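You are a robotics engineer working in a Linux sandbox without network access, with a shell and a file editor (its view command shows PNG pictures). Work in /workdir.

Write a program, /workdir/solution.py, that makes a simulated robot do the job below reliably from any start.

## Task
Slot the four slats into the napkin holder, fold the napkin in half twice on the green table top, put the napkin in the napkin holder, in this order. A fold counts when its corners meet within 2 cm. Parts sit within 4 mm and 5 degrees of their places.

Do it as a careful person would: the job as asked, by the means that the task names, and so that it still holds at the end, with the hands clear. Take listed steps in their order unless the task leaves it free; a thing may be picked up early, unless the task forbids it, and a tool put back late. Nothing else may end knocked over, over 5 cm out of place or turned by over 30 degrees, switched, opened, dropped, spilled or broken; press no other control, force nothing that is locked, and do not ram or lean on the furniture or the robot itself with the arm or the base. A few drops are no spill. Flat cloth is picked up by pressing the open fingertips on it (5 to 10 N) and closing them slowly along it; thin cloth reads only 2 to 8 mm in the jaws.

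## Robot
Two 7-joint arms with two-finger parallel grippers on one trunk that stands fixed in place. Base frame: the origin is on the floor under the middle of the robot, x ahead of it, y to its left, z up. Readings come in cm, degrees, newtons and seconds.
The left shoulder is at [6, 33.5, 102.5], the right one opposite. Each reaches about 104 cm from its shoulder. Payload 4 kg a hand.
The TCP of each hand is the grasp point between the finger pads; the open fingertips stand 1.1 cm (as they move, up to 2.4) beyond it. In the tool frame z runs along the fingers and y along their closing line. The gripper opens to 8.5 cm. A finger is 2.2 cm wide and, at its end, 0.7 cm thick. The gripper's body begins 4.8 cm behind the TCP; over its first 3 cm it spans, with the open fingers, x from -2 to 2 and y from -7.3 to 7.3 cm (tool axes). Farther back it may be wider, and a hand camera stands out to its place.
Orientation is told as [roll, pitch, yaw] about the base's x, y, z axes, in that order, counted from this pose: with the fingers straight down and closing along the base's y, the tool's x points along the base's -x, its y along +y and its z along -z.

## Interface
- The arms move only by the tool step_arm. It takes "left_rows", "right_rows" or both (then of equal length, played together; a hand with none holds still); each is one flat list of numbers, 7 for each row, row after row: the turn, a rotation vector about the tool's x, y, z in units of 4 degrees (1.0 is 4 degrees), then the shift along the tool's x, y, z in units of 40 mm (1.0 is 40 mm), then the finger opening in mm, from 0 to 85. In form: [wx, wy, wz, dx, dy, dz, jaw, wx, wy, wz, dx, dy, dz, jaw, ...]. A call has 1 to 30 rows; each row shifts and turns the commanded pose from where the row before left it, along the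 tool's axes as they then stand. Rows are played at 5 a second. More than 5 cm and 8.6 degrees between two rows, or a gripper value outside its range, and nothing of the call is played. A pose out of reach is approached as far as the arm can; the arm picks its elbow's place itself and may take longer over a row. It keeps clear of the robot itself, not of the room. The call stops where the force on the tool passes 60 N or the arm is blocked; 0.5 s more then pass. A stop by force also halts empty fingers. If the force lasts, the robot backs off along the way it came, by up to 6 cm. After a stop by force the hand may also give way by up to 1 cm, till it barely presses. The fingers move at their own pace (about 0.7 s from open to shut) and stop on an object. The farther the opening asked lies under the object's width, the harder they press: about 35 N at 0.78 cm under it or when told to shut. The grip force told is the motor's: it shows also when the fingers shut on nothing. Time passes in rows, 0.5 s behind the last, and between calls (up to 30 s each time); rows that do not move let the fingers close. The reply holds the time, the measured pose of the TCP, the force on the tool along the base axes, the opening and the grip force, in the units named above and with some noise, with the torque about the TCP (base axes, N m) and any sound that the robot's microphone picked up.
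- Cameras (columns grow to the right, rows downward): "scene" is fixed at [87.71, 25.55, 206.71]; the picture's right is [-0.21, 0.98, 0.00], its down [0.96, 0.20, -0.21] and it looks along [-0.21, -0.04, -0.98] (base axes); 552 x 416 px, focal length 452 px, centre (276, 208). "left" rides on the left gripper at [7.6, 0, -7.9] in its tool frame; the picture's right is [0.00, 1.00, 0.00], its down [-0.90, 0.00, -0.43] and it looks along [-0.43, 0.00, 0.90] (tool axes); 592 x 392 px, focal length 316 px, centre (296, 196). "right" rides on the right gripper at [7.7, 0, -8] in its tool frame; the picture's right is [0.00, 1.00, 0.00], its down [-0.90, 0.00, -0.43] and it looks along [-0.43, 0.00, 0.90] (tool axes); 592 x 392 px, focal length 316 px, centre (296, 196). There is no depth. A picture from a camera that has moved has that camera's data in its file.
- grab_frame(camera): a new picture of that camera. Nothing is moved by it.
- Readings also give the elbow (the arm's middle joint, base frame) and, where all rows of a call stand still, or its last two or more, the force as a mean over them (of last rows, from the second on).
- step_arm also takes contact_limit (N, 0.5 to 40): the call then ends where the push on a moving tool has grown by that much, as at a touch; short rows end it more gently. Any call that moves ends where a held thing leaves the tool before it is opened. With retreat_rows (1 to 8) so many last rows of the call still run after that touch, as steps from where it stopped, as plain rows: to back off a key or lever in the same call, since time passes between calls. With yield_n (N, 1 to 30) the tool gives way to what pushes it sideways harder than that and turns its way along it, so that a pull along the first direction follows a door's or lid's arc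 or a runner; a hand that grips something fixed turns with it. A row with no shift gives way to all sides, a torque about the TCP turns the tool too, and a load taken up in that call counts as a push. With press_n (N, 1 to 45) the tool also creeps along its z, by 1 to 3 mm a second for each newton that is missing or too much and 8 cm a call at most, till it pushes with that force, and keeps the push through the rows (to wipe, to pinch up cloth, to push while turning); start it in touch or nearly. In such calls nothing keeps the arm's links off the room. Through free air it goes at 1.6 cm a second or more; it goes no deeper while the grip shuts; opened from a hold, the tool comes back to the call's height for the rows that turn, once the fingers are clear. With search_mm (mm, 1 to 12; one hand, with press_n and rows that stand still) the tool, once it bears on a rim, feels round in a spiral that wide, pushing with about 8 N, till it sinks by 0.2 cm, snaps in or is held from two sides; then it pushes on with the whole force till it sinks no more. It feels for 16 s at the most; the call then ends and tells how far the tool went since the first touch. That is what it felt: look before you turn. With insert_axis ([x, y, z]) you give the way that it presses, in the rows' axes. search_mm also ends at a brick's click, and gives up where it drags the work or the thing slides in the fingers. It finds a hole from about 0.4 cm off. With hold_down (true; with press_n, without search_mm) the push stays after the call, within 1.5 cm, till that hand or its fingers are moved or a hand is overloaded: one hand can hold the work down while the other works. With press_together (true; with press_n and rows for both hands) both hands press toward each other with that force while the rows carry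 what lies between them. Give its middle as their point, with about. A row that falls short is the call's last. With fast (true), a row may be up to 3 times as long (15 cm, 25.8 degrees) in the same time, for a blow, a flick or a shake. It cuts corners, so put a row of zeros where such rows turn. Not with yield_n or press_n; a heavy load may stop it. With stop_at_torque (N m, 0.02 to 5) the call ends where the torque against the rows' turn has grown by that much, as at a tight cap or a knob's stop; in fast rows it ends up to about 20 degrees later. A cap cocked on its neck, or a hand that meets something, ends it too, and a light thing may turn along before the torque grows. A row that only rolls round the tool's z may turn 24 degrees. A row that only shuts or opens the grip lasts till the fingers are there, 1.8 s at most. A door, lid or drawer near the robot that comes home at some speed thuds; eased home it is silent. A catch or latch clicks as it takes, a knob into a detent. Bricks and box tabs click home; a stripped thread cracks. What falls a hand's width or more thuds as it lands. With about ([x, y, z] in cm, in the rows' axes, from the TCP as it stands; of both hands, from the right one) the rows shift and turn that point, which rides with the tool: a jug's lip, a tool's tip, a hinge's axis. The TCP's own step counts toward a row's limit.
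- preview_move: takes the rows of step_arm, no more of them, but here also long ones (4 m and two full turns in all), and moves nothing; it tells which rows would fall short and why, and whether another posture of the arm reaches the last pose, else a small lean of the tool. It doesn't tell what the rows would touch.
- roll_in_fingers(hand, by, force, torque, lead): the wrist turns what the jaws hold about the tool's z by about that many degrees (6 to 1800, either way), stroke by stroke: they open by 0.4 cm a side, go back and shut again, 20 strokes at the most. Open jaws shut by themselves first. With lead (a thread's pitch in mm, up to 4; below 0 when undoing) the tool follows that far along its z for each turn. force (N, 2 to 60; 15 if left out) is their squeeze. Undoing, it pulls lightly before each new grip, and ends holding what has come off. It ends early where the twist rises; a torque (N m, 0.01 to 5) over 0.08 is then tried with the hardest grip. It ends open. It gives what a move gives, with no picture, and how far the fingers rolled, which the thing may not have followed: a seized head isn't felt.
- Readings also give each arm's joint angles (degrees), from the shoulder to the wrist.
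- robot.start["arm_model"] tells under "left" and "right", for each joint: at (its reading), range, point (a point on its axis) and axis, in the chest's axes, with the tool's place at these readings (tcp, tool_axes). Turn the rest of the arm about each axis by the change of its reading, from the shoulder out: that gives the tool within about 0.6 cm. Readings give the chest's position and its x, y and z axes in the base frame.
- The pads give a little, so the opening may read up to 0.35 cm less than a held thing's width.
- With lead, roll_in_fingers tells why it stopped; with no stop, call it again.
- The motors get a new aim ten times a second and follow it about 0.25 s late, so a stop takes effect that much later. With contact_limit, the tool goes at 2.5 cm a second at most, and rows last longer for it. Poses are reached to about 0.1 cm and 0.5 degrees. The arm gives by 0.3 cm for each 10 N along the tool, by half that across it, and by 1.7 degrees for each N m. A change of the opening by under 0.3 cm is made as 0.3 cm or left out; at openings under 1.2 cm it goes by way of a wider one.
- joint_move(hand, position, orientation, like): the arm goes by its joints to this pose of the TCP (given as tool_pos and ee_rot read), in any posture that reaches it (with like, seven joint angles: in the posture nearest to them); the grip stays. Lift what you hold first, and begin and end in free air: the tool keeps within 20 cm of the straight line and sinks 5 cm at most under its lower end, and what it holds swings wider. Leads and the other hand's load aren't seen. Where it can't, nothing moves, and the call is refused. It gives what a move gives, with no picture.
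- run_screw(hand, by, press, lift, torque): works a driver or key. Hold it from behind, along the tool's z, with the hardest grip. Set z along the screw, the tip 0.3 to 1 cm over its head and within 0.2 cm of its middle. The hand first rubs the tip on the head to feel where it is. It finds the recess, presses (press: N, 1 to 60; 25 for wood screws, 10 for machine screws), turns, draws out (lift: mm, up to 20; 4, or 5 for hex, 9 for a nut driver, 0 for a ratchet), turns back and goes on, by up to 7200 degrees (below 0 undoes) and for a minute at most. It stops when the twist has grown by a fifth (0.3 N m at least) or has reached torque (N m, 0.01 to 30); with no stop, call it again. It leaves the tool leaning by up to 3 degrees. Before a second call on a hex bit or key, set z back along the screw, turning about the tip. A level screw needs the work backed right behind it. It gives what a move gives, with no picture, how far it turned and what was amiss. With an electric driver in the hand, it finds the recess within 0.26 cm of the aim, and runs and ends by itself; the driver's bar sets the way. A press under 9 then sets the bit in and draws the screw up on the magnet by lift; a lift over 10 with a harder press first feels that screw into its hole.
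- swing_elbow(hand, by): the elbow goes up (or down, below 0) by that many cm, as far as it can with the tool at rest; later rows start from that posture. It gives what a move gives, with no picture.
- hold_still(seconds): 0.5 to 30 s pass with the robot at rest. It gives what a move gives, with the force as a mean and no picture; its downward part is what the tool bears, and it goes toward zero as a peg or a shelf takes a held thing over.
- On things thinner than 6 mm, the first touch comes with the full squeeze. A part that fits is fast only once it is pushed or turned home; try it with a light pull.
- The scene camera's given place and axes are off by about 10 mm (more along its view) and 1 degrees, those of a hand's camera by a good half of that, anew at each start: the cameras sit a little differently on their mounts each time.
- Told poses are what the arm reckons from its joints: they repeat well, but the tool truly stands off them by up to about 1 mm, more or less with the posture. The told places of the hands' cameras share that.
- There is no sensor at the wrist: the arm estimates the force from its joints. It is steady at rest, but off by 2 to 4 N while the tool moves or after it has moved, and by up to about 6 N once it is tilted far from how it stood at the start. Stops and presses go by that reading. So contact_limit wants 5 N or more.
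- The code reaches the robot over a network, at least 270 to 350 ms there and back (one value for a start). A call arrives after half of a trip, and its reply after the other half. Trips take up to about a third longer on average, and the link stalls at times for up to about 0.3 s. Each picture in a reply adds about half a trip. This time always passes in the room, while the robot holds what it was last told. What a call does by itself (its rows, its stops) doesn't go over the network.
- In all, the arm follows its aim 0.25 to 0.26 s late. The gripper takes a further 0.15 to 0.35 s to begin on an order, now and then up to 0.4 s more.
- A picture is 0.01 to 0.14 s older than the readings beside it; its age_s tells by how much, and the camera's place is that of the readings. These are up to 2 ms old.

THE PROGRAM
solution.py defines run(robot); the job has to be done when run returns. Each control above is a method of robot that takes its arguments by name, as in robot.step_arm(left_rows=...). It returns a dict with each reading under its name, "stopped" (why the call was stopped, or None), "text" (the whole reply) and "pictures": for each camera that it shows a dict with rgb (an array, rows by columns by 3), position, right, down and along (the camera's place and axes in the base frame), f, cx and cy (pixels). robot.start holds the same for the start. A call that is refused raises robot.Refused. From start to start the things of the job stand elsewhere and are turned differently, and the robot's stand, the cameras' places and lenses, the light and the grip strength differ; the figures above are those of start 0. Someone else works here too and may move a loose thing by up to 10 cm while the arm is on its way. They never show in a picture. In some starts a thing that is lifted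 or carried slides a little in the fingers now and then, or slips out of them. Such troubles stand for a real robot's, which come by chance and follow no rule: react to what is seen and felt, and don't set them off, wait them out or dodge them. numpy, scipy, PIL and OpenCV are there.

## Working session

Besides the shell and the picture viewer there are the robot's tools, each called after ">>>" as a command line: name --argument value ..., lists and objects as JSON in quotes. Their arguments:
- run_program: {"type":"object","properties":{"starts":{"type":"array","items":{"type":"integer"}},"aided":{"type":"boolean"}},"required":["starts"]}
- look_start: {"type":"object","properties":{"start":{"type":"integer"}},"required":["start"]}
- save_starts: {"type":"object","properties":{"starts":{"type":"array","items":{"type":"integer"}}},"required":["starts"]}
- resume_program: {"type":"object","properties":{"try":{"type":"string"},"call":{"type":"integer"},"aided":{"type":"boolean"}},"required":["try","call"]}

Start 0 reads:
time: 0.0
left_tool_pos: [43.7, 55.73, 108.99]
left_ee_rot: [0.0, 0.0, 0.0]
left_contact_force: [0.0, 0.0, 0.0]
left_torque: [0.0, 0.0, 0.0]
left_width: 8.51
left_gripper_force: 0.2
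left_joint angles: [-3.4, 19.8, 41.2, 78.4, -12.9, 86.6, -136.4]
left_elbow: [20.47, 34.58, 141.89]
right_tool_pos: [37.61, 0.04, 108.89]
right_ee_rot: [0.0, 0.0, 0.0]
right_contact_force: [0.0, 0.0, 0.0]
right_torque: [0.0, 0.0, 0.0]
right_width: 8.51
right_gripper_force: 0.2
right_joint angles: [46.4, 19.9, 0.6, 74.1, -0.2, 86.0, 134.1]
right_elbow: [16.31, -22.98, 142.0]
chest position: [0.0, 0.0, 102.47]
chest axes: [[1.0, 0.0, 0.0], [0.0, 1.0, 0.0], [0.0, 0.0, 1.0]]
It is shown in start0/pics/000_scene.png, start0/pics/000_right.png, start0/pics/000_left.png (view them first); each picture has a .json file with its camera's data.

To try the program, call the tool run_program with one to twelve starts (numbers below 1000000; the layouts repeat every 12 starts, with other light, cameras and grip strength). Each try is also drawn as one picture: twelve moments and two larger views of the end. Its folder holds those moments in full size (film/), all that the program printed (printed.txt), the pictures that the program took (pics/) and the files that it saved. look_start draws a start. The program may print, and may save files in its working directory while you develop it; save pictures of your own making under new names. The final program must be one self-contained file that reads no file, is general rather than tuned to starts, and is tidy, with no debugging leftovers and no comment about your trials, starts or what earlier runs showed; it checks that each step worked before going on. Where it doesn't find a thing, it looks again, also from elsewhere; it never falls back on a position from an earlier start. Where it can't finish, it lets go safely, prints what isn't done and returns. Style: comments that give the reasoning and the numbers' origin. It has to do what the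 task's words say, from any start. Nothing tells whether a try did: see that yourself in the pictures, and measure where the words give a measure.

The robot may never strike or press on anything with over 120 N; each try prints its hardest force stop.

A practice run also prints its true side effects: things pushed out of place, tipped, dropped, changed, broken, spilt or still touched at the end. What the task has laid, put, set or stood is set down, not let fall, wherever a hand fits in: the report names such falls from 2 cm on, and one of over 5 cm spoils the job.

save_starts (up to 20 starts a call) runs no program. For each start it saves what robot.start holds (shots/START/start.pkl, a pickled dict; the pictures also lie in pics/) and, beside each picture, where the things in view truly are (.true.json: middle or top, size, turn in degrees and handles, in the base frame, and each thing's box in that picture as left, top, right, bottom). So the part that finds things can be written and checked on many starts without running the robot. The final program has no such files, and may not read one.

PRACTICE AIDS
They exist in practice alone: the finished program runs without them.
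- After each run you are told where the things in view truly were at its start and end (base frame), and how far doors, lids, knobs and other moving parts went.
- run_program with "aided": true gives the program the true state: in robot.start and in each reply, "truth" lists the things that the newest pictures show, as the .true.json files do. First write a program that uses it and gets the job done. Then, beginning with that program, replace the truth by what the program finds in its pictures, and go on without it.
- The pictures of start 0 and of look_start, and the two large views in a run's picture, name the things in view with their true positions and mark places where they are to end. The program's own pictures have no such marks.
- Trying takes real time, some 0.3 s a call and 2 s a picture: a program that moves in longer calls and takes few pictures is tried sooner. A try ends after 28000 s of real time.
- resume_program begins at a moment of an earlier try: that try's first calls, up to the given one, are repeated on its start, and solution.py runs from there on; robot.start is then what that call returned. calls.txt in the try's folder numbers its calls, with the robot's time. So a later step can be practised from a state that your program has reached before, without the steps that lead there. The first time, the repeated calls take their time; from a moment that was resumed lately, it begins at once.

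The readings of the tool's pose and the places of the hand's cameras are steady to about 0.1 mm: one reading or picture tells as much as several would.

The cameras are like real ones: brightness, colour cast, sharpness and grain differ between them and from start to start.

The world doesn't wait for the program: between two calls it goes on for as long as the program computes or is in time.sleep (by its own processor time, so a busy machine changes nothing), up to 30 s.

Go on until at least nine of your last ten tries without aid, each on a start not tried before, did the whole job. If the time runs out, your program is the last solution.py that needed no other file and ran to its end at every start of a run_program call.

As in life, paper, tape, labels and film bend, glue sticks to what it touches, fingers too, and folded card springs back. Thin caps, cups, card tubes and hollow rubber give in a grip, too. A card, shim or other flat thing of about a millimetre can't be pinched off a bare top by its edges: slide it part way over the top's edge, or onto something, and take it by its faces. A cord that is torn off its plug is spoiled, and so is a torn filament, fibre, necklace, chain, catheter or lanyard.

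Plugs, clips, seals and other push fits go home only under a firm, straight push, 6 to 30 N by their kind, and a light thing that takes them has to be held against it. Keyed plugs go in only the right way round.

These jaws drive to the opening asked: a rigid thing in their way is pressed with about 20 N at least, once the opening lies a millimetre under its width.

```bash
cd /workdir; ls -laR . | head -50; cat start0/pics/*.json; nproc; free -g; python3 -V
```

```text
.:
total 16
drwxr-xr-x  4 agent agent 4096 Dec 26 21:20 .
drwxr-xr-x 22 root  root  4096 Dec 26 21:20 ..
drwxr-xr-x  2 agent agent 4096 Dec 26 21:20 pics
drwxr-xr-x  3 agent agent 4096 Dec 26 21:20 start0

./pics:
total 8
drwxr-xr-x 2 agent agent 4096 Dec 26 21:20 .
drwxr-xr-x 4 agent agent 4096 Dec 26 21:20 ..

./start0:
total 12
drwxr-xr-x 3 agent agent 4096 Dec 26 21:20 .
drwxr-xr-x 4 agent agent 4096 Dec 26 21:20 ..
drwxr-xr-x 2 agent agent 4096 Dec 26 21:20 pics

./start0/pics:
total 980
drwxr-xr-x 2 agent agent   4096 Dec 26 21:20 .
drwxr-xr-x 3 agent agent   4096 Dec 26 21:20 ..
-rw-r--r-- 1 agent agent    189 Jan  1  1970 000_left.json
-rw-r--r-- 1 agent agent 306992 Jan  1  1970 000_left.png
-rw-r--r-- 1 agent agent    194 Jan  1  1970 000_right.json
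-rw-r--r-- 1 agent agent 330967 Jan  1  1970 000_right.png
-rw-r--r-- 1 agent agent    196 Jan  1  1970 000_scene.json
-rw-r--r-- 1 agent agent 343463 Jan  1  1970 000_scene.png
{"position": [36.08, 55.73, 116.81], "right": [0.001, 1.0, -0.001], "down": [0.9029, -0.0005, 0.43], "along": [0.43, -0.0013, -0.9029], "f": 316.3, "cx": 296.0, "cy": 196.0, "age_s": 0.107}{"position": [29.81, -0.02, 116.86], "right": [0.0012, 1.0, -0.0006], "down": [0.9027, -0.0009, 0.4304], "along": [0.4304, -0.0009, -0.9027], "f": 316.3, "cx": 296.0, "cy": 196.0, "age_s": 0.13}{"position": [87.71, 25.55, 206.71], "right": [-0.2078, 0.9782, 0.0], "down": [0.9563, 0.2031, -0.2105], "along": [-0.2059, -0.0437, -0.9776], "f": 452.1, "cx": 276.0, "cy": 208.0, "age_s": 0.102}2
               total        used        free      shared  buff/cache   available
Mem:               3           0           3           0           0           3
Swap:              0           0           0
Python 3.13.15
```

View /workdir/start0/pics/000_scene.png

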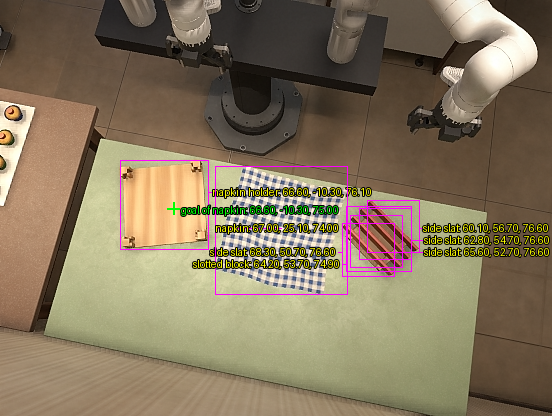

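View /workdir/start0/pics/000_right.png

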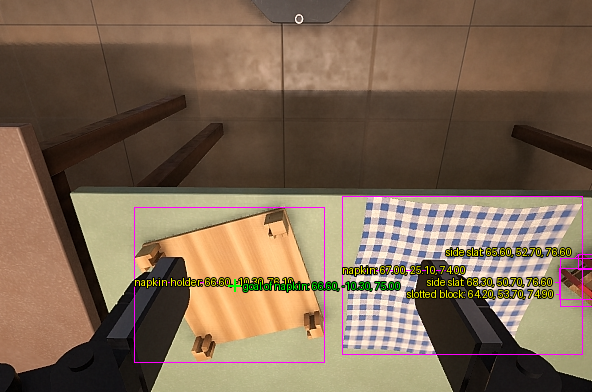

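View /workdir/start0/pics/000_left.png

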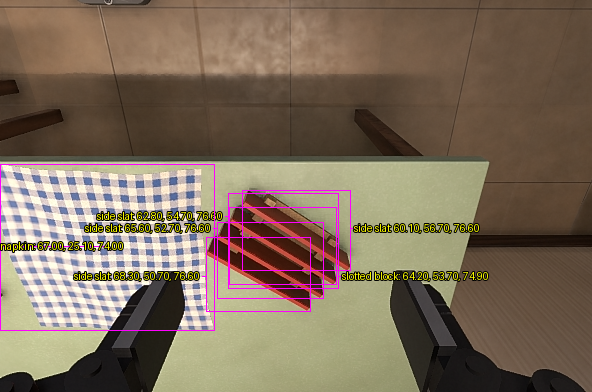

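>>> save_starts --starts '[0,1,2,3,4,5,6,7,8,9,10,11]'

```text
shots/0: start.pkl, pics/000_scene.true.json, pics/000_right.true.json, pics/000_left.true.json
shots/1: start.pkl, pics/000_scene.true.json, pics/000_right.true.json, pics/000_left.true.json
shots/2: start.pkl, pics/000_scene.true.json, pics/000_right.true.json, pics/000_left.true.json
shots/3: start.pkl, pics/000_scene.true.json, pics/000_right.true.json, pics/000_left.true.json
shots/4: start.pkl, pics/000_scene.true.json, pics/000_right.true.json, pics/000_left.true.json
shots/5: start.pkl, pics/000_scene.true.json, pics/000_right.true.json, pics/000_left.true.json
shots/6: start.pkl, pics/000_scene.true.json, pics/000_right.true.json, pics/000_left.true.json
shots/7: start.pkl, pics/000_scene.true.json, pics/000_right.true.json, pics/000_left.true.json
shots/8: start.pkl, pics/000_scene.true.json, pics/000_right.true.json, pics/000_left.true.json
shots/9: start.pkl, pics/000_scene.true.json, pics/000_right.true.json, pics/000_left.true.json
shots/10: start.pkl, pics/000_scene.true.json, pics/000_right.true.json, pics/000_left.true.json
shots/11: start.pkl, pics/000_scene.true.json, pics/000_right.true.json, pics/000_left.true.json
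```

```bash
cd /workdir; ls -R shots/0; cat shots/0/pics/000_scene.true.json; echo; cat shots/0/pics/000_left.true.json; python3 -c "
import pickle
s=pickle.load(open('shots/0/start.pkl','rb'))
for k,v in s.items():
    if k=='pictures':
        for c,p in v.items(): print(c,{a:(b if a!='rgb' else b.shape) for a,b in p.items()})
    else: print(k,v)
"; pip list 2>/dev/null
```

```text
shots/0:
pics
start.pkl

shots/0/pics:
000_left.json
000_left.png
000_left.true.json
000_right.json
000_right.png
000_right.true.json
000_scene.json
000_scene.png
000_scene.true.json
{"time_s": 0.0, "things": [{"name": "napkin holder", "centre": [66.6, -10.3, 76.1], "size": [24.0, 24.0, 4.2], "yaw": -163.0, "tilt": 0, "foot_top_z": [74.0, 78.2], "box": [120, 160, 208, 249]}, {"name": "side slat", "centre": [60.1, 56.7, 76.6], "size": [19.3, 0.9, 4.0], "yaw": -126.0, "tilt": 0, "foot_top_z": [74.6, 78.6], "box": [367, 200, 419, 252]}, {"name": "side slat", "centre": [62.8, 54.7, 76.6], "size": [19.3, 0.9, 4.0], "yaw": -126.0, "tilt": 0, "foot_top_z": [74.6, 78.6], "box": [359, 208, 411, 259]}, {"name": "side slat", "centre": [65.6, 52.7, 76.6], "size": [19.3, 0.9, 4.0], "yaw": -126.0, "tilt": 0, "foot_top_z": [74.6, 78.6], "box": [350, 215, 402, 267]}, {"name": "side slat", "centre": [68.3, 50.7, 76.6], "size": [19.3, 0.9, 4.0], "yaw": -126.0, "tilt": 0, "foot_top_z": [74.6, 78.6], "box": [342, 223, 394, 276]}, {"name": "napkin", "centre": [67.0, 25.1, 74.0], "corners": [[50.0, 10.1, 74.1], [82.2, 8.5, 74.1], [83.2, 40.8, 74.1], [51.0, 42.4, 74.1]], "top_z": 74.1, "own_corners": [[51.0, 42.4, 74.1], [50.0, 10.1, 74.1], [82.2, 8.5, 74.1], [83.2, 40.8, 74.1]], "lies_open": 1.0, "box": [215, 166, 347, 294]}, {"name": "green table top", "top": [79.8, 25.0, 74.0], "size": [119.0, 59.0], "yaw":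 -90.0}, {"name": "napkin holder", "top": [66.6, -10.3, 75.0], "size": [19.4, 19.4], "yaw": -163.0}, {"name": "slotted block", "centre": [64.2, 53.7, 74.9], "size": [14.0, 13.2, 1.8], "yaw": -126.0, "tilt": 0, "foot_top_z": [74.0, 75.8], "box": [346, 206, 411, 271]}]}
{"time_s": 0.0, "things": [{"name": "napkin holder", "centre": [66.6, -10.3, 76.1], "size": [24.0, 24.0, 4.2], "yaw": -163.0, "tilt": 0, "foot_top_z": [74.0, 78.2]}, {"name": "side slat", "centre": [60.1, 56.7, 76.6], "size": [19.3, 0.9, 4.0], "yaw": -126.0, "tilt": 0, "foot_top_z": [74.6, 78.6], "box": [242, 190, 350, 270]}, {"name": "side slat", "centre": [62.8, 54.7, 76.6], "size": [19.3, 0.9, 4.0], "yaw": -126.0, "tilt": 0, "foot_top_z": [74.6, 78.6], "box": [229, 207, 336, 284]}, {"name": "side slat", "centre": [65.6, 52.7, 76.6], "size": [19.3, 0.9, 4.0], "yaw": -126.0, "tilt": 0, "foot_top_z": [74.6, 78.6], "box": [217, 222, 323, 298]}, {"name": "side slat", "centre": [68.3, 50.7, 76.6], "size": [19.3, 0.9, 4.0], "yaw": -126.0, "tilt": 0, "foot_top_z": [74.6, 78.6], "box": [206, 237, 310, 311]}, {"name": "napkin", "centre": [67.0, 25.1, 74.0], "corners": [[50.0, 10.1, 74.1], [82.2, 8.5, 74.1], [83.2, 40.8, 74.1], [51.0, 42.4, 74.1]], "top_z": 74.1, "own_corners": [[51.0, 42.4, 74.1], [50.0, 10.1, 74.1], [82.2, 8.5, 74.1], [83.2, 40.8, 74.1]], "lies_open": 1.0, "box": [0, 164, 214, 330]}, {"name": "green table top", "top": [79.8, 25.0, 74.0], "size": [119.0, 59.0], "yaw": -90.0}, {"name": "napkin holder", "top": [66.6, -10.3, 75.0], "size": [19.4, 19.4], "yaw": -163.0}, {"name": "slotted block", "centre": [64.2, 53.7, 74.9], "size": [14.0, 13.2, 1.8], "yaw": -126.0, "tilt": 0, "foot_top_z": [74.0, 75.8], "box": [228, 193, 338, 288]}]}stopped None
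text time: 0.0
left_tool_pos: [43.7, 55.73, 108.99]
left_ee_rot: [0.0, 0.0, 0.0]
left_contact_force: [0.0, 0.0, 0.0]
left_torque: [0.0, 0.0, 0.0]
left_width: 8.51
left_gripper_force: 0.2
left_joint angles: [-3.4, 19.8, 41.2, 78.4, -12.9, 86.6, -136.4]
left_elbow: [20.47, 34.58, 141.89]
right_tool_pos: [37.61, 0.04, 108.89]
right_ee_rot: [0.0, 0.0, 0.0]
right_contact_force: [0.0, 0.0, 0.0]
right_torque: [0.0, 0.0, 0.0]
right_width: 8.51
right_gripper_force: 0.2
right_joint angles: [46.4, 19.9, 0.6, 74.1, -0.2, 86.0, 134.1]
right_elbow: [16.31, -22.98, 142.0]
chest position: [0.0, 0.0, 102.47]
chest axes: [[1.0, 0.0, 0.0], [0.0, 1.0, 0.0], [0.0, 0.0, 1.0]]
time 0.0
left_tool_pos [43.7, 55.73, 108.99]
left_ee_rot [0.0, 0.0, 0.0]
left_contact_force [0.0, 0.0, 0.0]
left_torque [0.0, 0.0, 0.0]
left_width 8.51
left_gripper_force 0.2
left_joint angles [-3.4, 19.8, 41.2, 78.4, -12.9, 86.6, -136.4]
left_elbow [20.47, 34.58, 141.89]
right_tool_pos [37.61, 0.04, 108.89]
right_ee_rot [0.0, 0.0, 0.0]
right_contact_force [0.0, 0.0, 0.0]
right_torque [0.0, 0.0, 0.0]
right_width 8.51
right_gripper_force 0.2
right_joint angles [46.4, 19.9, 0.6, 74.1, -0.2, 86.0, 134.1]
right_elbow [16.31, -22.98, 142.0]
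chest position [0.0, 0.0, 102.47]
chest axes [[1.0, 0.0, 0.0], [0.0, 1.0, 0.0], [0.0, 0.0, 1.0]]
scene {'position': array([ 87.71,  25.55, 206.71]), 'right': array([-0.2078,  0.9782,  0.    ]), 'down': array([ 0.9563,  0.2031, -0.2105]), 'along': array([-0.2059, -0.0437, -0.9776]), 'f': 452.1, 'cx': 276.0, 'cy': 208.0, 'age_s': 0.102, 'rgb': (416, 552, 3)}
right {'position': array([ 2.9810e+01, -2.0000e-02,  1.1686e+02]), 'right': array([ 1.2e-03,  1.0e+00, -6.0e-04]), 'down': array([ 9.027e-01, -9.000e-04,  4.304e-01]), 'along': array([ 4.304e-01, -9.000e-04, -9.027e-01]), 'f': 316.3, 'cx': 296.0, 'cy': 196.0, 'age_s': 0.13, 'rgb': (392, 592, 3)}
left {'position': array([ 36.08,  55.73, 116.81]), 'right': array([ 0.001,  1.   , -0.001]), 'down': array([ 9.029e-01, -5.000e-04,  4.300e-01]), 'along': array([ 0.43  , -0.0013, -0.9029]), 'f': 316.3, 'cx': 296.0, 'cy': 196.0, 'age_s': 0.107, 'rgb': (392, 592, 3)}
arm_model {'left': {'at': [-3.39, 19.75, 41.18, 78.35, -12.87, 86.63, -136.37], 'range': [[-175.0, 175.0], [-126.0, 126.0], [-175.0, 175.0], [2.0, 145.0], [-175.0, 175.0], [-117.0, 117.0], [-175.0, 175.0]], 'point': [[6.0, 33.0, -12.84], [5.97, 33.54, 0.0], [13.03, 34.59, 19.8], [20.55, 34.56, 39.46], [36.03, 48.46, 38.09], [43.7, 55.74, 37.46], [43.7, 55.73, 20.71]], 'axis': [[0.0, 0.0, -1.0], [-0.0591, 0.9983, 0.0], [0.3374, 0.02, 0.9412], [-0.6631, 0.7147, 0.2225], [0.7226, 0.6888, -0.0591], [-0.69, 0.7238, 0.0002], [-0.0004, -0.0001, -1.0]], 'slides': [False, False, False, False, False, False, False], 'tcp': [43.7, 55.73, 6.51], 'tool_axes': [[-1.0, 0.0001, 0.0004], [0.0001, 1.0, -0.0001], [-0.0004, -0.0001, -1.0]]}, 'right': {'at': [46.45, 19.92, 0.56, 74.06, -0.23, 86.01, 134.1], 'range': [[-175.0, 175.0], [-126.0, 126.0], [-175.0, 175.0], [2.0, 145.0], [-175.0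, 175.0], [-117.0, 117.0], [-175.0, 175.0]], 'point': [[6.0, -33.0, -12.84], [6.39, -33.37, 0.0], [11.79, -28.62, 19.78], [16.27, -22.98, 39.56], [30.28, -7.6, 38.11], [37.62, 0.0, 37.37], [37.61, 0.02, 20.63]], 'axis': [[0.0, 0.0, 1.0], [-0.7247, 0.689, 0.0], [-0.2347, -0.2469, -0.9402], [-0.7183, 0.6957, -0.0033], [-0.6942, -0.7164, 0.0694], [-0.7181, 0.6959, 0.0006], [0.0003, -0.0006, 1.0]], 'slides': [False, False, False, False, False, False, False], 'tcp': [37.6, 0.03, 6.42], 'tool_axes': [[-1.0, 0.0, 0.0003], [0.0, 1.0, 0.0006], [-0.0003, 0.0006, -1.0]]}}
```

```bash
cd /workdir; python3 -c "
import pickle,json
for i in range(12):
    t=json.load(open(f'shots/{i}/pics/000_scene.true.json'))
    s=pickle.load(open(f'shots/{i}/start.pkl','rb'))
    print('---',i,s['left_tool_pos'],s['right_tool_pos'],s['chest position'],s['pictures']['scene']['position'],s['pictures']['scene']['f'],s['pictures']['left']['f'])
    for th in t['things']:
        print('  ',{k:v for k,v in th.items() if k not in('box','tilt','own_corners','lies_open','top_z')})
"
python3 -c "
from PIL import Image
W=Image.new('RGB',(552*3,416*4))
for i in range(12):
    W.paste(Image.open(f'/workdir/shots/{i}/pics/000_scene.png'),((i%3)*552,(i//3)*416))
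W.save('/workdir/m_scene.png')
"; python3 -c "import numpy,scipy,cv2,PIL;print(numpy.__version__,scipy.__version__,cv2.__version__,PIL.__version__)"
```

```text
--- 0 [43.7, 55.73, 108.99] [37.61, 0.04, 108.89] [0.0, 0.0, 102.47] [ 87.71  25.55 206.71] 452.1 316.3
   {'name': 'napkin holder', 'centre': [66.6, -10.3, 76.1], 'size': [24.0, 24.0, 4.2], 'yaw': -163.0, 'foot_top_z': [74.0, 78.2]}
   {'name': 'side slat', 'centre': [60.1, 56.7, 76.6], 'size': [19.3, 0.9, 4.0], 'yaw': -126.0, 'foot_top_z': [74.6, 78.6]}
   {'name': 'side slat', 'centre': [62.8, 54.7, 76.6], 'size': [19.3, 0.9, 4.0], 'yaw': -126.0, 'foot_top_z': [74.6, 78.6]}
   {'name': 'side slat', 'centre': [65.6, 52.7, 76.6], 'size': [19.3, 0.9, 4.0], 'yaw': -126.0, 'foot_top_z': [74.6, 78.6]}
   {'name': 'side slat', 'centre': [68.3, 50.7, 76.6], 'size': [19.3, 0.9, 4.0], 'yaw': -126.0, 'foot_top_z': [74.6, 78.6]}
   {'name': 'napkin', 'centre': [67.0, 25.1, 74.0], 'corners': [[50.0, 10.1, 74.1], [82.2, 8.5, 74.1], [83.2, 40.8, 74.1], [51.0, 42.4, 74.1]]}
   {'name': 'green table top', 'top': [79.8, 25.0, 74.0], 'size': [119.0, 59.0], 'yaw': -90.0}
   {'name': 'napkin holder', 'top': [66.6, -10.3, 75.0], 'size': [19.4, 19.4], 'yaw': -163.0}
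   {'name': 'slotted block', 'centre': [64.2, 53.7, 74.9], 'size': [14.0, 13.2, 1.8], 'yaw': -126.0, 'foot_top_z': [74.0, 75.8]}
--- 1 [43.56, 44.99, 105.99] [37.57, 1.88, 102.42] [-0.0, -0.0, 102.47] [ 94.68  50.38 203.02] 460.1 316.3
   {'name': 'napkin holder', 'centre': [68.3, -7.4, 76.1], 'size': [24.0, 24.0, 4.2], 'yaw': 18.0, 'foot_top_z': [74.0, 78.2]}
   {'name': 'side slat', 'centre': [57.0, 60.3, 76.6], 'size': [19.3, 0.9, 4.0], 'yaw': -104.0, 'foot_top_z': [74.6, 78.6]}
   {'name': 'side slat', 'centre': [60.3, 59.5, 76.6], 'size': [19.3, 0.9, 4.0], 'yaw': -104.0, 'foot_top_z': [74.6, 78.6]}
   {'name': 'side slat', 'centre': [63.6, 58.7, 76.6], 'size': [19.3, 0.9, 4.0], 'yaw': -104.0, 'foot_top_z': [74.6, 78.6]}
   {'name': 'side slat', 'centre': [66.9, 57.9, 76.6], 'size': [19.3, 0.9, 4.0], 'yaw': -104.0, 'foot_top_z': [74.6, 78.6]}
   {'name': 'napkin', 'centre': [74.6, 28.8, 74.0], 'corners': [[57.7, 13.6, 74.1], [90.0, 12.3, 74.1], [90.6, 44.6, 74.1], [58.4, 45.9, 74.1]]}
   {'name': 'green table top', 'top': [79.8, 30.0, 74.0], 'size': [119.0, 59.0], 'yaw': -90.0}
   {'name': 'napkin holder', 'top': [68.3, -7.4, 75.0], 'size': [19.4, 19.4], 'yaw': 18.0}
   {'name': 'slotted block', 'centre': [62.0, 59.1, 74.9], 'size': [14.0, 13.2, 1.8], 'yaw': -104.0, 'foot_top_z': [74.0, 75.8]}
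--- 2 [51.6, 54.7, 99.71] [37.51, 2.79, 100.99] [-0.01, -0.01, 102.49] [ 79.44  32.6  206.65] 398.3 316.3
   {'name': 'napkin holder', 'centre': [67.8, -7.4, 76.1], 'size': [24.0, 24.0, 4.2], 'yaw': 89.0, 'foot_top_z': [74.0, 78.2]}
   {'name': 'side slat', 'centre': [63.6, 58.1, 76.6], 'size': [19.3, 0.9, 4.0], 'yaw': -122.0, 'foot_top_z': [74.6, 78.6]}
   {'name': 'side slat', 'centre': [66.5, 56.3, 76.6], 'size': [19.3, 0.9, 4.0], 'yaw': -122.0, 'foot_top_z': [74.6, 78.6]}
   {'name': 'side slat', 'centre': [69.4, 54.5, 76.6], 'size': [19.3, 0.9, 4.0], 'yaw': -122.0, 'foot_top_z': [74.6, 78.6]}
   {'name': 'side slat', 'centre': [72.3, 52.7, 76.6], 'size': [19.3, 0.9, 4.0], 'yaw': -122.0, 'foot_top_z': [74.6, 78.6]}
   {'name': 'napkin', 'centre': [76.3, 25.7, 74.0], 'corners': [[58.9, 11.1, 74.1], [91.1, 8.8, 74.1], [92.9, 41.1, 74.1], [60.6, 43.4, 74.1]]}
   {'name': 'green table top', 'top': [79.8, 25.0, 74.0], 'size': [119.0, 59.0], 'yaw': -90.0}
   {'name': 'napkin holder', 'top': [67.8, -7.4, 75.0], 'size': [19.4, 19.4], 'yaw': 89.0}
   {'name': 'slotted block', 'centre': [68.0, 55.4, 74.9], 'size': [14.0, 13.2, 1.8], 'yaw': -122.0, 'foot_top_z': [74.0, 75.8]}
--- 3 [40.38, 47.98, 109.03] [37.62, 1.12, 103.55] [-0.01, 0.0, 102.48] [ 76.76  -8.56 202.91] 321.9 316.3
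   {'name': 'napkin holder', 'centre': [73.1, -8.2, 76.1], 'size': [24.0, 24.0, 4.2], 'yaw': 153.0, 'foot_top_z': [74.0, 78.2]}
   {'name': 'side slat', 'centre': [64.3, 61.3, 76.6], 'size': [19.3, 0.9, 4.0], 'yaw': -123.0, 'foot_top_z': [74.6, 78.6]}
   {'name': 'side slat', 'centre': [67.1, 59.5, 76.6], 'size': [19.3, 0.9, 4.0], 'yaw': -123.0, 'foot_top_z': [74.6, 78.6]}
   {'name': 'side slat', 'centre': [70.0, 57.6, 76.6], 'size': [19.3, 0.9, 4.0], 'yaw': -123.0, 'foot_top_z': [74.6, 78.6]}
   {'name': 'side slat', 'centre': [72.9, 55.8, 76.6], 'size': [19.3, 0.9, 4.0], 'yaw': -123.0, 'foot_top_z': [74.6, 78.6]}
   {'name': 'napkin', 'centre': [70.3, 25.0, 74.0], 'corners': [[53.8, 41.9, 74.1], [53.6, 9.5, 74.1], [85.9, 8.7, 74.1], [86.1, 41.0, 74.1]]}
   {'name': 'green table top', 'top': [79.8, 25.0, 74.0], 'size': [119.0, 59.0], 'yaw': -90.0}
   {'name': 'napkin holder', 'top': [73.1, -8.2, 75.0], 'size': [19.4, 19.4], 'yaw': 153.0}
--- 4 [46.65, 42.03, 103.78] [37.61, -1.36, 107.36] [0.01, 0.02, 102.48] [ 69.78  11.92 206.34] 371.1 316.3
   {'name': 'napkin holder', 'centre': [71.3, -13.0, 76.1], 'size': [24.0, 24.0, 4.2], 'yaw': -146.0, 'foot_top_z': [74.0, 78.2]}
   {'name': 'side slat', 'centre': [58.3, 53.5, 76.6], 'size': [19.3, 0.9, 4.0], 'yaw': -100.0, 'foot_top_z': [74.6, 78.6]}
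   {'name': 'side slat', 'centre': [61.7, 52.9, 76.6], 'size': [19.3, 0.9, 4.0], 'yaw': -100.0, 'foot_top_z': [74.6, 78.6]}
   {'name': 'side slat', 'centre': [65.0, 52.3, 76.6], 'size': [19.3, 0.9, 4.0], 'yaw': -100.0, 'foot_top_z': [74.6, 78.6]}
   {'name': 'side slat', 'centre': [68.4, 51.7, 76.6], 'size': [19.3, 0.9, 4.0], 'yaw': -100.0, 'foot_top_z': [74.6, 78.6]}
   {'name': 'napkin', 'centre': [74.4, 24.7, 74.0], 'corners': [[56.8, 40.4, 74.1], [58.9, 8.2, 74.1], [91.1, 9.6, 74.1], [89.1, 41.8, 74.1]]}
   {'name': 'green table top', 'top': [79.8, 25.0, 74.0], 'size': [119.0, 59.0], 'yaw': -90.0}
   {'name': 'napkin holder', 'top': [71.3, -13.0, 75.0], 'size': [19.4, 19.4], 'yaw': -146.0}
   {'name': 'slotted block', 'centre': [63.3, 52.6, 74.9], 'size': [14.0, 13.2, 1.8], 'yaw': -100.0, 'foot_top_z': [74.0, 75.8]}
--- 5 [50.09, 50.38, 99.26] [37.61, 0.92, 104.72] [-0.0, -0.02, 102.47] [ 70.65   2.4  205.04] 403.1 316.3
   {'name': 'napkin holder', 'centre': [64.1, -9.2, 76.1], 'size': [24.0, 24.0, 4.2], 'yaw': 2.0, 'foot_top_z': [74.0, 78.2]}
   {'name': 'side slat', 'centre': [57.2, 52.8, 76.6], 'size': [19.3, 0.9, 4.0], 'yaw': -73.0, 'foot_top_z': [74.6, 78.6]}
   {'name': 'side slat', 'centre': [60.4, 53.8, 76.6], 'size': [19.3, 0.9, 4.0], 'yaw': -73.0, 'foot_top_z': [74.6, 78.6]}
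   {'name': 'side slat', 'centre': [63.7, 54.8, 76.6], 'size': [19.3, 0.9, 4.0], 'yaw': -73.0, 'foot_top_z': [74.6, 78.6]}
   {'name': 'side slat', 'centre': [66.9, 55.8, 76.6], 'size': [19.3, 0.9, 4.0], 'yaw': -73.0, 'foot_top_z': [74.6, 78.6]}
   {'name': 'napkin', 'centre': [70.3, 24.9, 74.0], 'corners': [[53.8, 41.9, 74.1], [53.6, 9.5, 74.1], [85.9, 8.6, 74.1], [86.2, 41.0, 74.1]]}
   {'name': 'green table top', 'top': [79.8, 25.0, 74.0], 'size': [119.0, 59.0], 'yaw': -90.0}
   {'name': 'napkin holder', 'top': [64.1, -9.2, 75.0], 'size': [19.4, 19.4], 'yaw': 2.0}
   {'name': 'slotted block', 'centre': [62.1, 54.3, 74.9], 'size': [14.0, 13.2, 1.8], 'yaw': -73.0, 'foot_top_z': [74.0, 75.8]}
--- 6 [50.82, 57.5, 102.48] [37.57, 0.54, 104.95] [-0.0, -0.01, 102.48] [ 95.6   59.76 199.1 ] 439.4 316.3
   {'name': 'napkin holder', 'centre': [70.8, -8.5, 76.1], 'size': [24.0, 24.0, 4.2], 'yaw': 118.0, 'foot_top_z': [74.0, 78.2]}
   {'name': 'side slat', 'centre': [59.0, 52.8, 76.6], 'size': [19.3, 0.9, 4.0], 'yaw': -70.0, 'foot_top_z': [74.6, 78.6]}
   {'name': 'side slat', 'centre': [62.2, 54.0, 76.6], 'size': [19.3, 0.9, 4.0], 'yaw': -70.0, 'foot_top_z': [74.6, 78.6]}
   {'name': 'side slat', 'centre': [65.4, 55.1, 76.6], 'size': [19.3, 0.9, 4.0], 'yaw': -70.0, 'foot_top_z': [74.6, 78.6]}
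   {'name': 'side slat', 'centre': [68.6, 56.3, 76.6], 'size': [19.3, 0.9, 4.0], 'yaw': -70.0, 'foot_top_z': [74.6, 78.6]}
   {'name': 'napkin', 'centre': [70.3, 24.9, 74.0], 'corners': [[53.8, 41.9, 74.1], [53.6, 9.5, 74.1], [85.9, 8.6, 74.1], [86.2, 41.0, 74.1]]}
   {'name': 'green table top', 'top': [79.8, 25.0, 74.0], 'size': [119.0, 59.0], 'yaw': -90.0}
   {'name': 'napkin holder', 'top': [70.8, -8.5, 75.0], 'size': [19.4, 19.4], 'yaw': 118.0}
   {'name': 'slotted block', 'centre': [63.8, 54.5, 74.9], 'size': [14.0, 13.2, 1.8], 'yaw': -70.0, 'foot_top_z': [74.0, 75.8]}
--- 7 [50.2, 56.14, 105.35] [37.67, 0.08, 102.31] [0.01, -0.01, 102.47] [ 71.5   42.6  205.73] 355.1 316.3
   {'name': 'napkin holder', 'centre': [74.6, -11.8, 76.1], 'size': [24.0, 24.0, 4.2], 'yaw': 75.0, 'foot_top_z': [74.0, 78.2]}
   {'name': 'side slat', 'centre': [63.4, 54.5, 76.6], 'size': [19.3, 0.9, 4.0], 'yaw': -97.0, 'foot_top_z': [74.6, 78.6]}
   {'name': 'side slat', 'centre': [66.8, 54.1, 76.6], 'size': [19.3, 0.9, 4.0], 'yaw': -97.0, 'foot_top_z': [74.6, 78.6]}
   {'name': 'side slat', 'centre': [70.2, 53.7, 76.6], 'size': [19.3, 0.9, 4.0], 'yaw': -97.0, 'foot_top_z': [74.6, 78.6]}
   {'name': 'side slat', 'centre': [73.6, 53.3, 76.6], 'size': [19.3, 0.9, 4.0], 'yaw': -97.0, 'foot_top_z': [74.6, 78.6]}
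   {'name': 'napkin', 'centre': [67.2, 26.1, 74.0], 'corners': [[50.3, 11.0, 74.1], [82.6, 9.6, 74.1], [83.3, 42.0, 74.1], [51.0, 43.2, 74.1]]}
   {'name': 'green table top', 'top': [79.8, 25.0, 74.0], 'size': [119.0, 59.0], 'yaw': -90.0}
   {'name': 'napkin holder', 'top': [74.6, -11.8, 75.0], 'size': [19.4, 19.4], 'yaw': 75.0}
   {'name': 'slotted block', 'centre': [68.5, 53.9, 74.9], 'size': [14.0, 13.2, 1.8], 'yaw': -97.0, 'foot_top_z': [74.0, 75.8]}
--- 8 [44.41, 49.93, 104.28] [37.57, 2.39, 99.31] [-0.0, -0.0, 102.48] [ 86.88  26.52 206.03] 441.3 316.3
   {'name': 'napkin holder', 'centre': [66.6, -6.0, 76.1], 'size': [24.0, 24.0, 4.2], 'yaw': -89.0, 'foot_top_z': [74.0, 78.2]}
   {'name': 'side slat', 'centre': [64.2, 56.6, 76.6], 'size': [19.3, 0.9, 4.0], 'yaw': -113.0, 'foot_top_z': [74.6, 78.6]}
   {'name': 'side slat', 'centre': [67.4, 55.3, 76.6], 'size': [19.3, 0.9, 4.0], 'yaw': -113.0, 'foot_top_z': [74.6, 78.6]}
   {'name': 'side slat', 'centre': [70.5, 54.0, 76.6], 'size': [19.3, 0.9, 4.0], 'yaw': -113.0, 'foot_top_z': [74.6, 78.6]}
   {'name': 'side slat', 'centre': [73.6, 52.7, 76.6], 'size': [19.3, 0.9, 4.0], 'yaw': -113.0, 'foot_top_z': [74.6, 78.6]}
   {'name': 'napkin', 'centre': [74.4, 24.7, 74.0], 'corners': [[57.2, 40.8, 74.1], [58.5, 8.6, 74.1], [90.8, 9.2, 74.1], [89.5, 41.5, 74.1]]}
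   {'name': 'green table top', 'top': [79.8, 25.0, 74.0], 'size': [119.0, 59.0], 'yaw': -90.0}
   {'name': 'napkin holder', 'top': [66.6, -6.0, 75.0], 'size': [19.4, 19.4], 'yaw': -89.0}
   {'name': 'slotted block', 'centre': [68.9, 54.7, 74.9], 'size': [14.0, 13.2, 1.8], 'yaw': -113.0, 'foot_top_z': [74.0, 75.8]}
--- 9 [46.03, 42.64, 109.06] [37.58, 0.9, 102.66] [0.01, 0.01, 102.47] [ 60.61  64.9  200.52] 337.3 316.3
   {'name': 'napkin holder', 'centre': [72.5, -11.8, 76.1], 'size': [24.0, 24.0, 4.2], 'yaw': -162.0, 'foot_top_z': [74.0, 78.2]}
   {'name': 'side slat', 'centre': [57.8, 57.2, 76.6], 'size': [19.3, 0.9, 4.0], 'yaw': -74.0, 'foot_top_z': [74.6, 78.6]}
   {'name': 'side slat', 'centre': [61.1, 58.1, 76.6], 'size': [19.3, 0.9, 4.0], 'yaw': -74.0, 'foot_top_z': [74.6, 78.6]}
   {'name': 'side slat', 'centre': [64.4, 59.1, 76.6], 'size': [19.3, 0.9, 4.0], 'yaw': -74.0, 'foot_top_z': [74.6, 78.6]}
   {'name': 'side slat', 'centre': [67.6, 60.0, 76.6], 'size': [19.3, 0.9, 4.0], 'yaw': -74.0, 'foot_top_z': [74.6, 78.6]}
   {'name': 'napkin', 'centre': [70.3, 25.0, 74.0], 'corners': [[53.8, 41.9, 74.1], [53.6, 9.5, 74.1], [85.9, 8.7, 74.1], [86.1, 41.0, 74.1]]}
   {'name': 'green table top', 'top': [79.8, 25.0, 74.0], 'size': [119.0, 59.0], 'yaw': -90.0}
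   {'name': 'napkin holder', 'top': [72.5, -11.8, 75.0], 'size': [19.4, 19.4], 'yaw': -162.0}
   {'name': 'slotted block', 'centre': [62.7, 58.6, 74.9], 'size': [14.0, 13.2, 1.8], 'yaw': -74.0, 'foot_top_z': [74.0, 75.8]}
--- 10 [40.65, 56.65, 106.45] [37.62, 1.02, 105.24] [0.03, -0.01, 102.47] [ 68.61   5.71 205.68] 451.3 316.3
   {'name': 'napkin holder', 'centre': [71.2, -7.2, 76.1], 'size': [24.0, 24.0, 4.2], 'yaw': 72.0, 'foot_top_z': [74.0, 78.2]}
   {'name': 'side slat', 'centre': [60.5, 61.6, 76.6], 'size': [19.3, 0.9, 4.0], 'yaw': -117.0, 'foot_top_z': [74.6, 78.6]}
   {'name': 'side slat', 'centre': [63.5, 60.0, 76.6], 'size': [19.3, 0.9, 4.0], 'yaw': -117.0, 'foot_top_z': [74.6, 78.6]}
   {'name': 'side slat', 'centre': [66.6, 58.4, 76.6], 'size': [19.3, 0.9, 4.0], 'yaw': -117.0, 'foot_top_z': [74.6, 78.6]}
   {'name': 'side slat', 'centre': [69.6, 56.9, 76.6], 'size': [19.3, 0.9, 4.0], 'yaw': -117.0, 'foot_top_z': [74.6, 78.6]}
   {'name': 'napkin', 'centre': [73.5, 23.0, 74.0], 'corners': [[56.6, 7.9, 74.1], [88.9, 6.5, 74.1], [89.6, 38.9, 74.1], [57.3, 40.1, 74.1]]}
   {'name': 'green table top', 'top': [79.8, 25.0, 74.0], 'size': [119.0, 59.0], 'yaw': -90.0}
   {'name': 'napkin holder', 'top': [71.2, -7.2, 75.0], 'size': [19.4, 19.4], 'yaw': 72.0}
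   {'name': 'slotted block', 'centre': [65.1, 59.2, 74.9], 'size': [14.0, 13.2, 1.8], 'yaw': -117.0, 'foot_top_z': [74.0, 75.8]}
--- 11 [36.64, 50.92, 107.62] [37.54, 2.27, 100.52] [-0.01, -0.0, 102.5] [ 80.22  10.41 206.01] 410.4 316.3
   {'name': 'napkin holder', 'centre': [69.6, -6.3, 76.1], 'size': [24.0, 24.0, 4.2], 'yaw': -95.0, 'foot_top_z': [74.0, 78.2]}
   {'name': 'side slat', 'centre': [59.1, 57.8, 76.6], 'size': [19.3, 0.9, 4.0], 'yaw': -88.0, 'foot_top_z': [74.6, 78.6]}
   {'name': 'side slat', 'centre': [62.4, 58.0, 76.6], 'size': [19.3, 0.9, 4.0], 'yaw': -88.0, 'foot_top_z': [74.6, 78.6]}
   {'name': 'side slat', 'centre': [65.8, 58.1, 76.6], 'size': [19.3, 0.9, 4.0], 'yaw': -88.0, 'foot_top_z': [74.6, 78.6]}
   {'name': 'side slat', 'centre': [69.2, 58.2, 76.6], 'size': [19.3, 0.9, 4.0], 'yaw': -88.0, 'foot_top_z': [74.6, 78.6]}
   {'name': 'napkin', 'centre': [70.3, 25.0, 74.0], 'corners': [[53.8, 41.9, 74.1], [53.6, 9.5, 74.1], [85.9, 8.7, 74.1], [86.1, 41.0, 74.1]]}
   {'name': 'green table top', 'top': [79.8, 25.0, 74.0], 'size': [119.0, 59.0], 'yaw': -90.0}
   {'name': 'napkin holder', 'top': [69.6, -6.3, 75.0], 'size': [19.4, 19.4], 'yaw': -95.0}
   {'name': 'slotted block', 'centre': [64.1, 58.0, 74.9], 'size': [14.0, 13.2, 1.8], 'yaw': -88.0, 'foot_top_z': [74.0, 75.8]}
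2.3.5 1.16.1 4.12.0 12.3.0
```

View /workdir/m_scene.png

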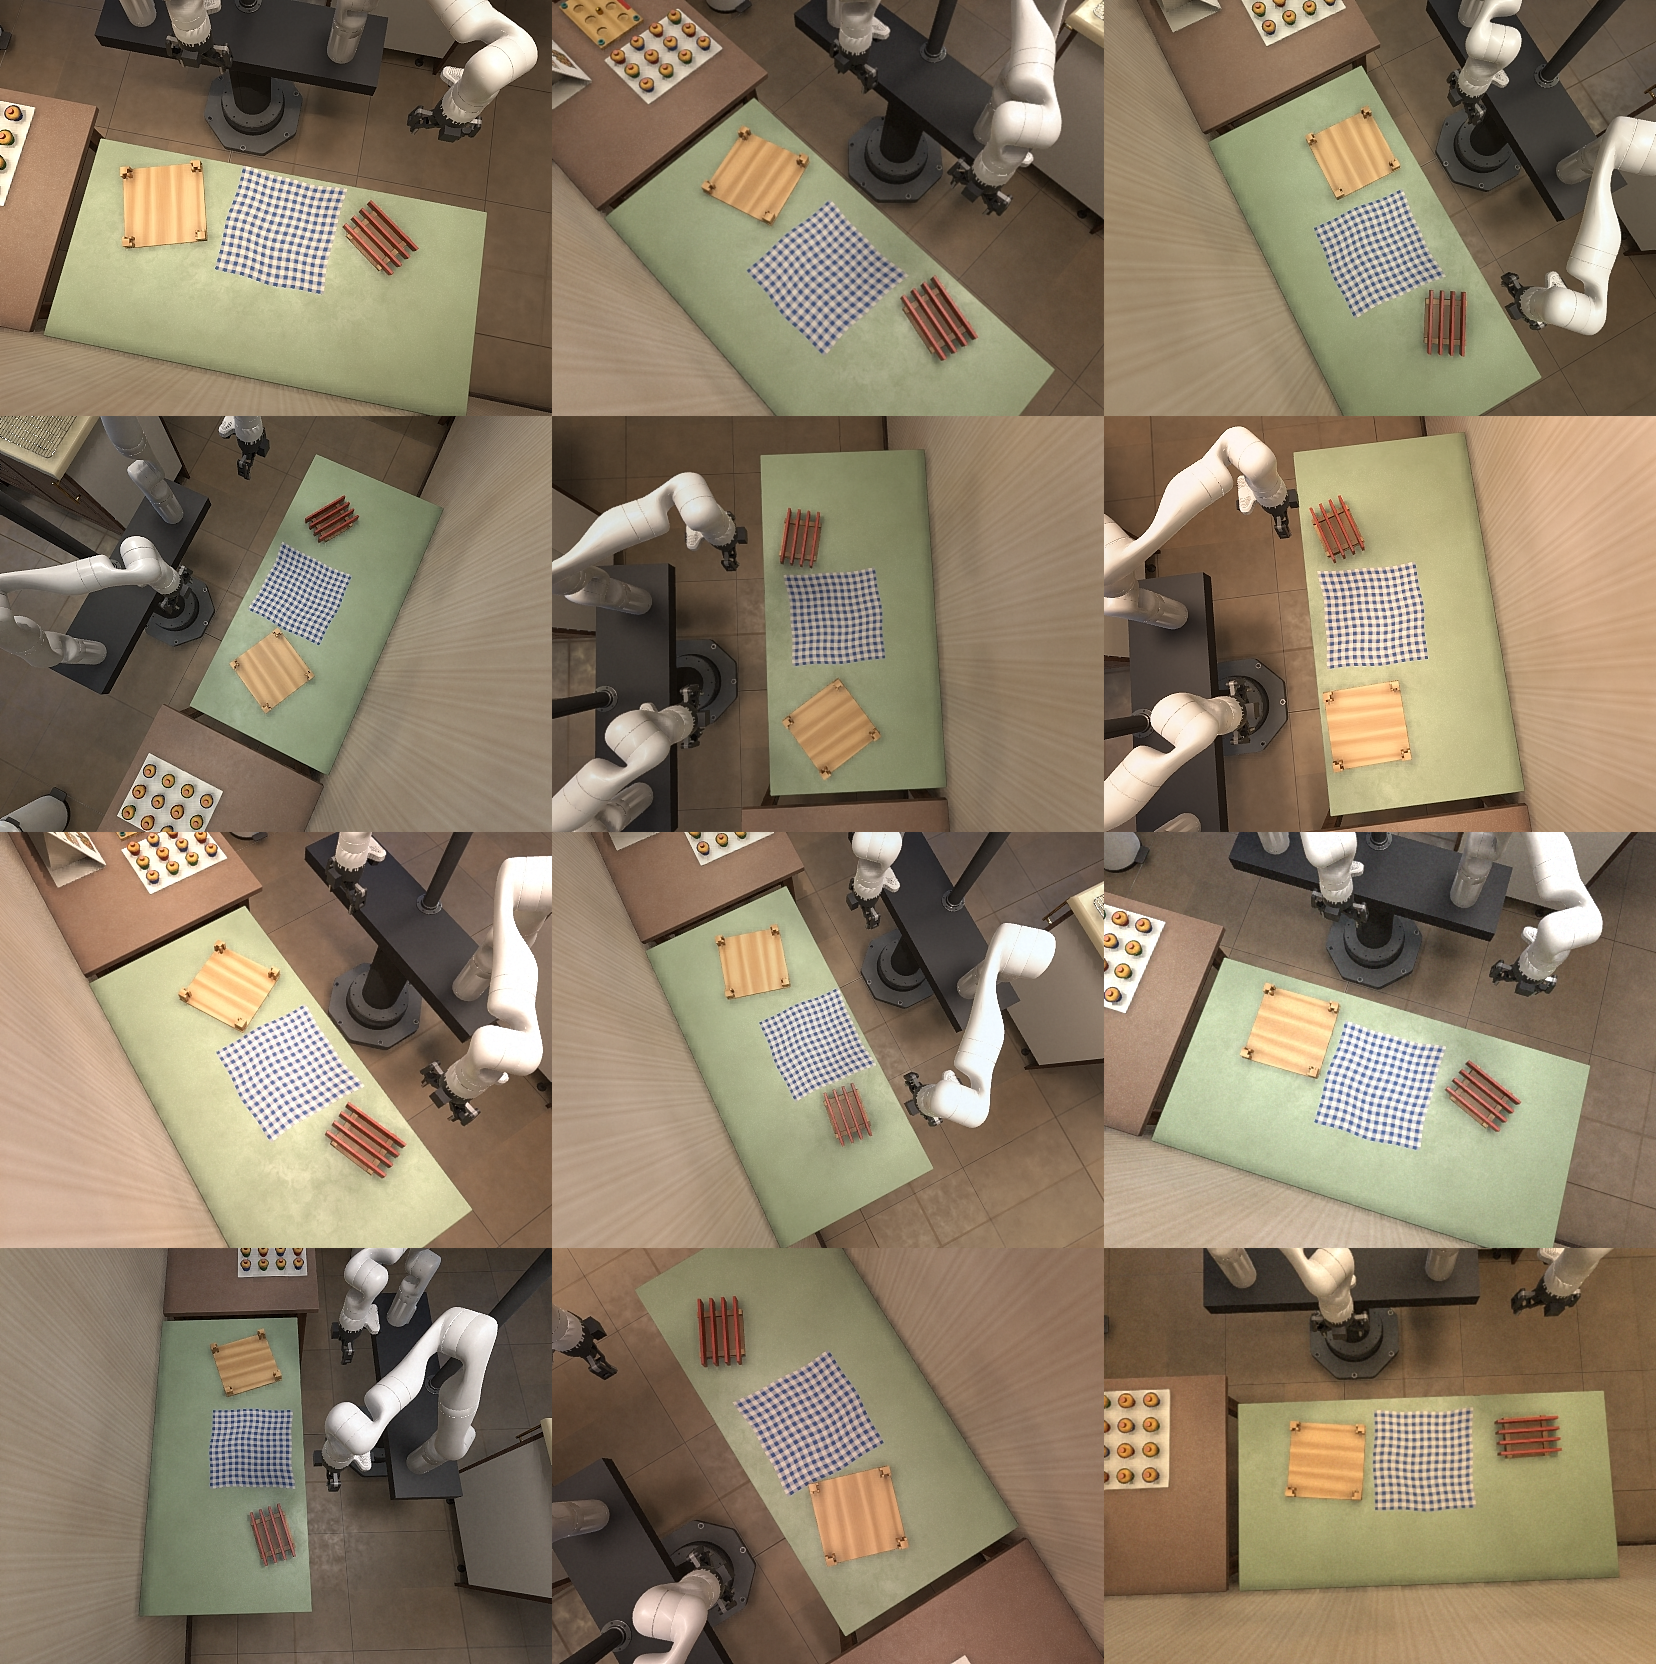

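```bash
cd /workdir; python3 -c "
from PIL import Image
W=Image.new('RGB',(592*3,392*4))
for i in range(6):
    W.paste(Image.open(f'/workdir/shots/{i}/pics/000_left.png'),((i%3)*592,(i//3)*392))
    W.paste(Image.open(f'/workdir/shots/{i}/pics/000_right.png'),((i%3)*592,(2+i//3)*392))
W.save('/workdir/m_hand.png')
im=Image.open('shots/8/pics/000_right.png').crop((100,150,400,392)).resize((1200,968),Image.LANCZOS); im.save('z.png')
"
```

```text
(no output)
```

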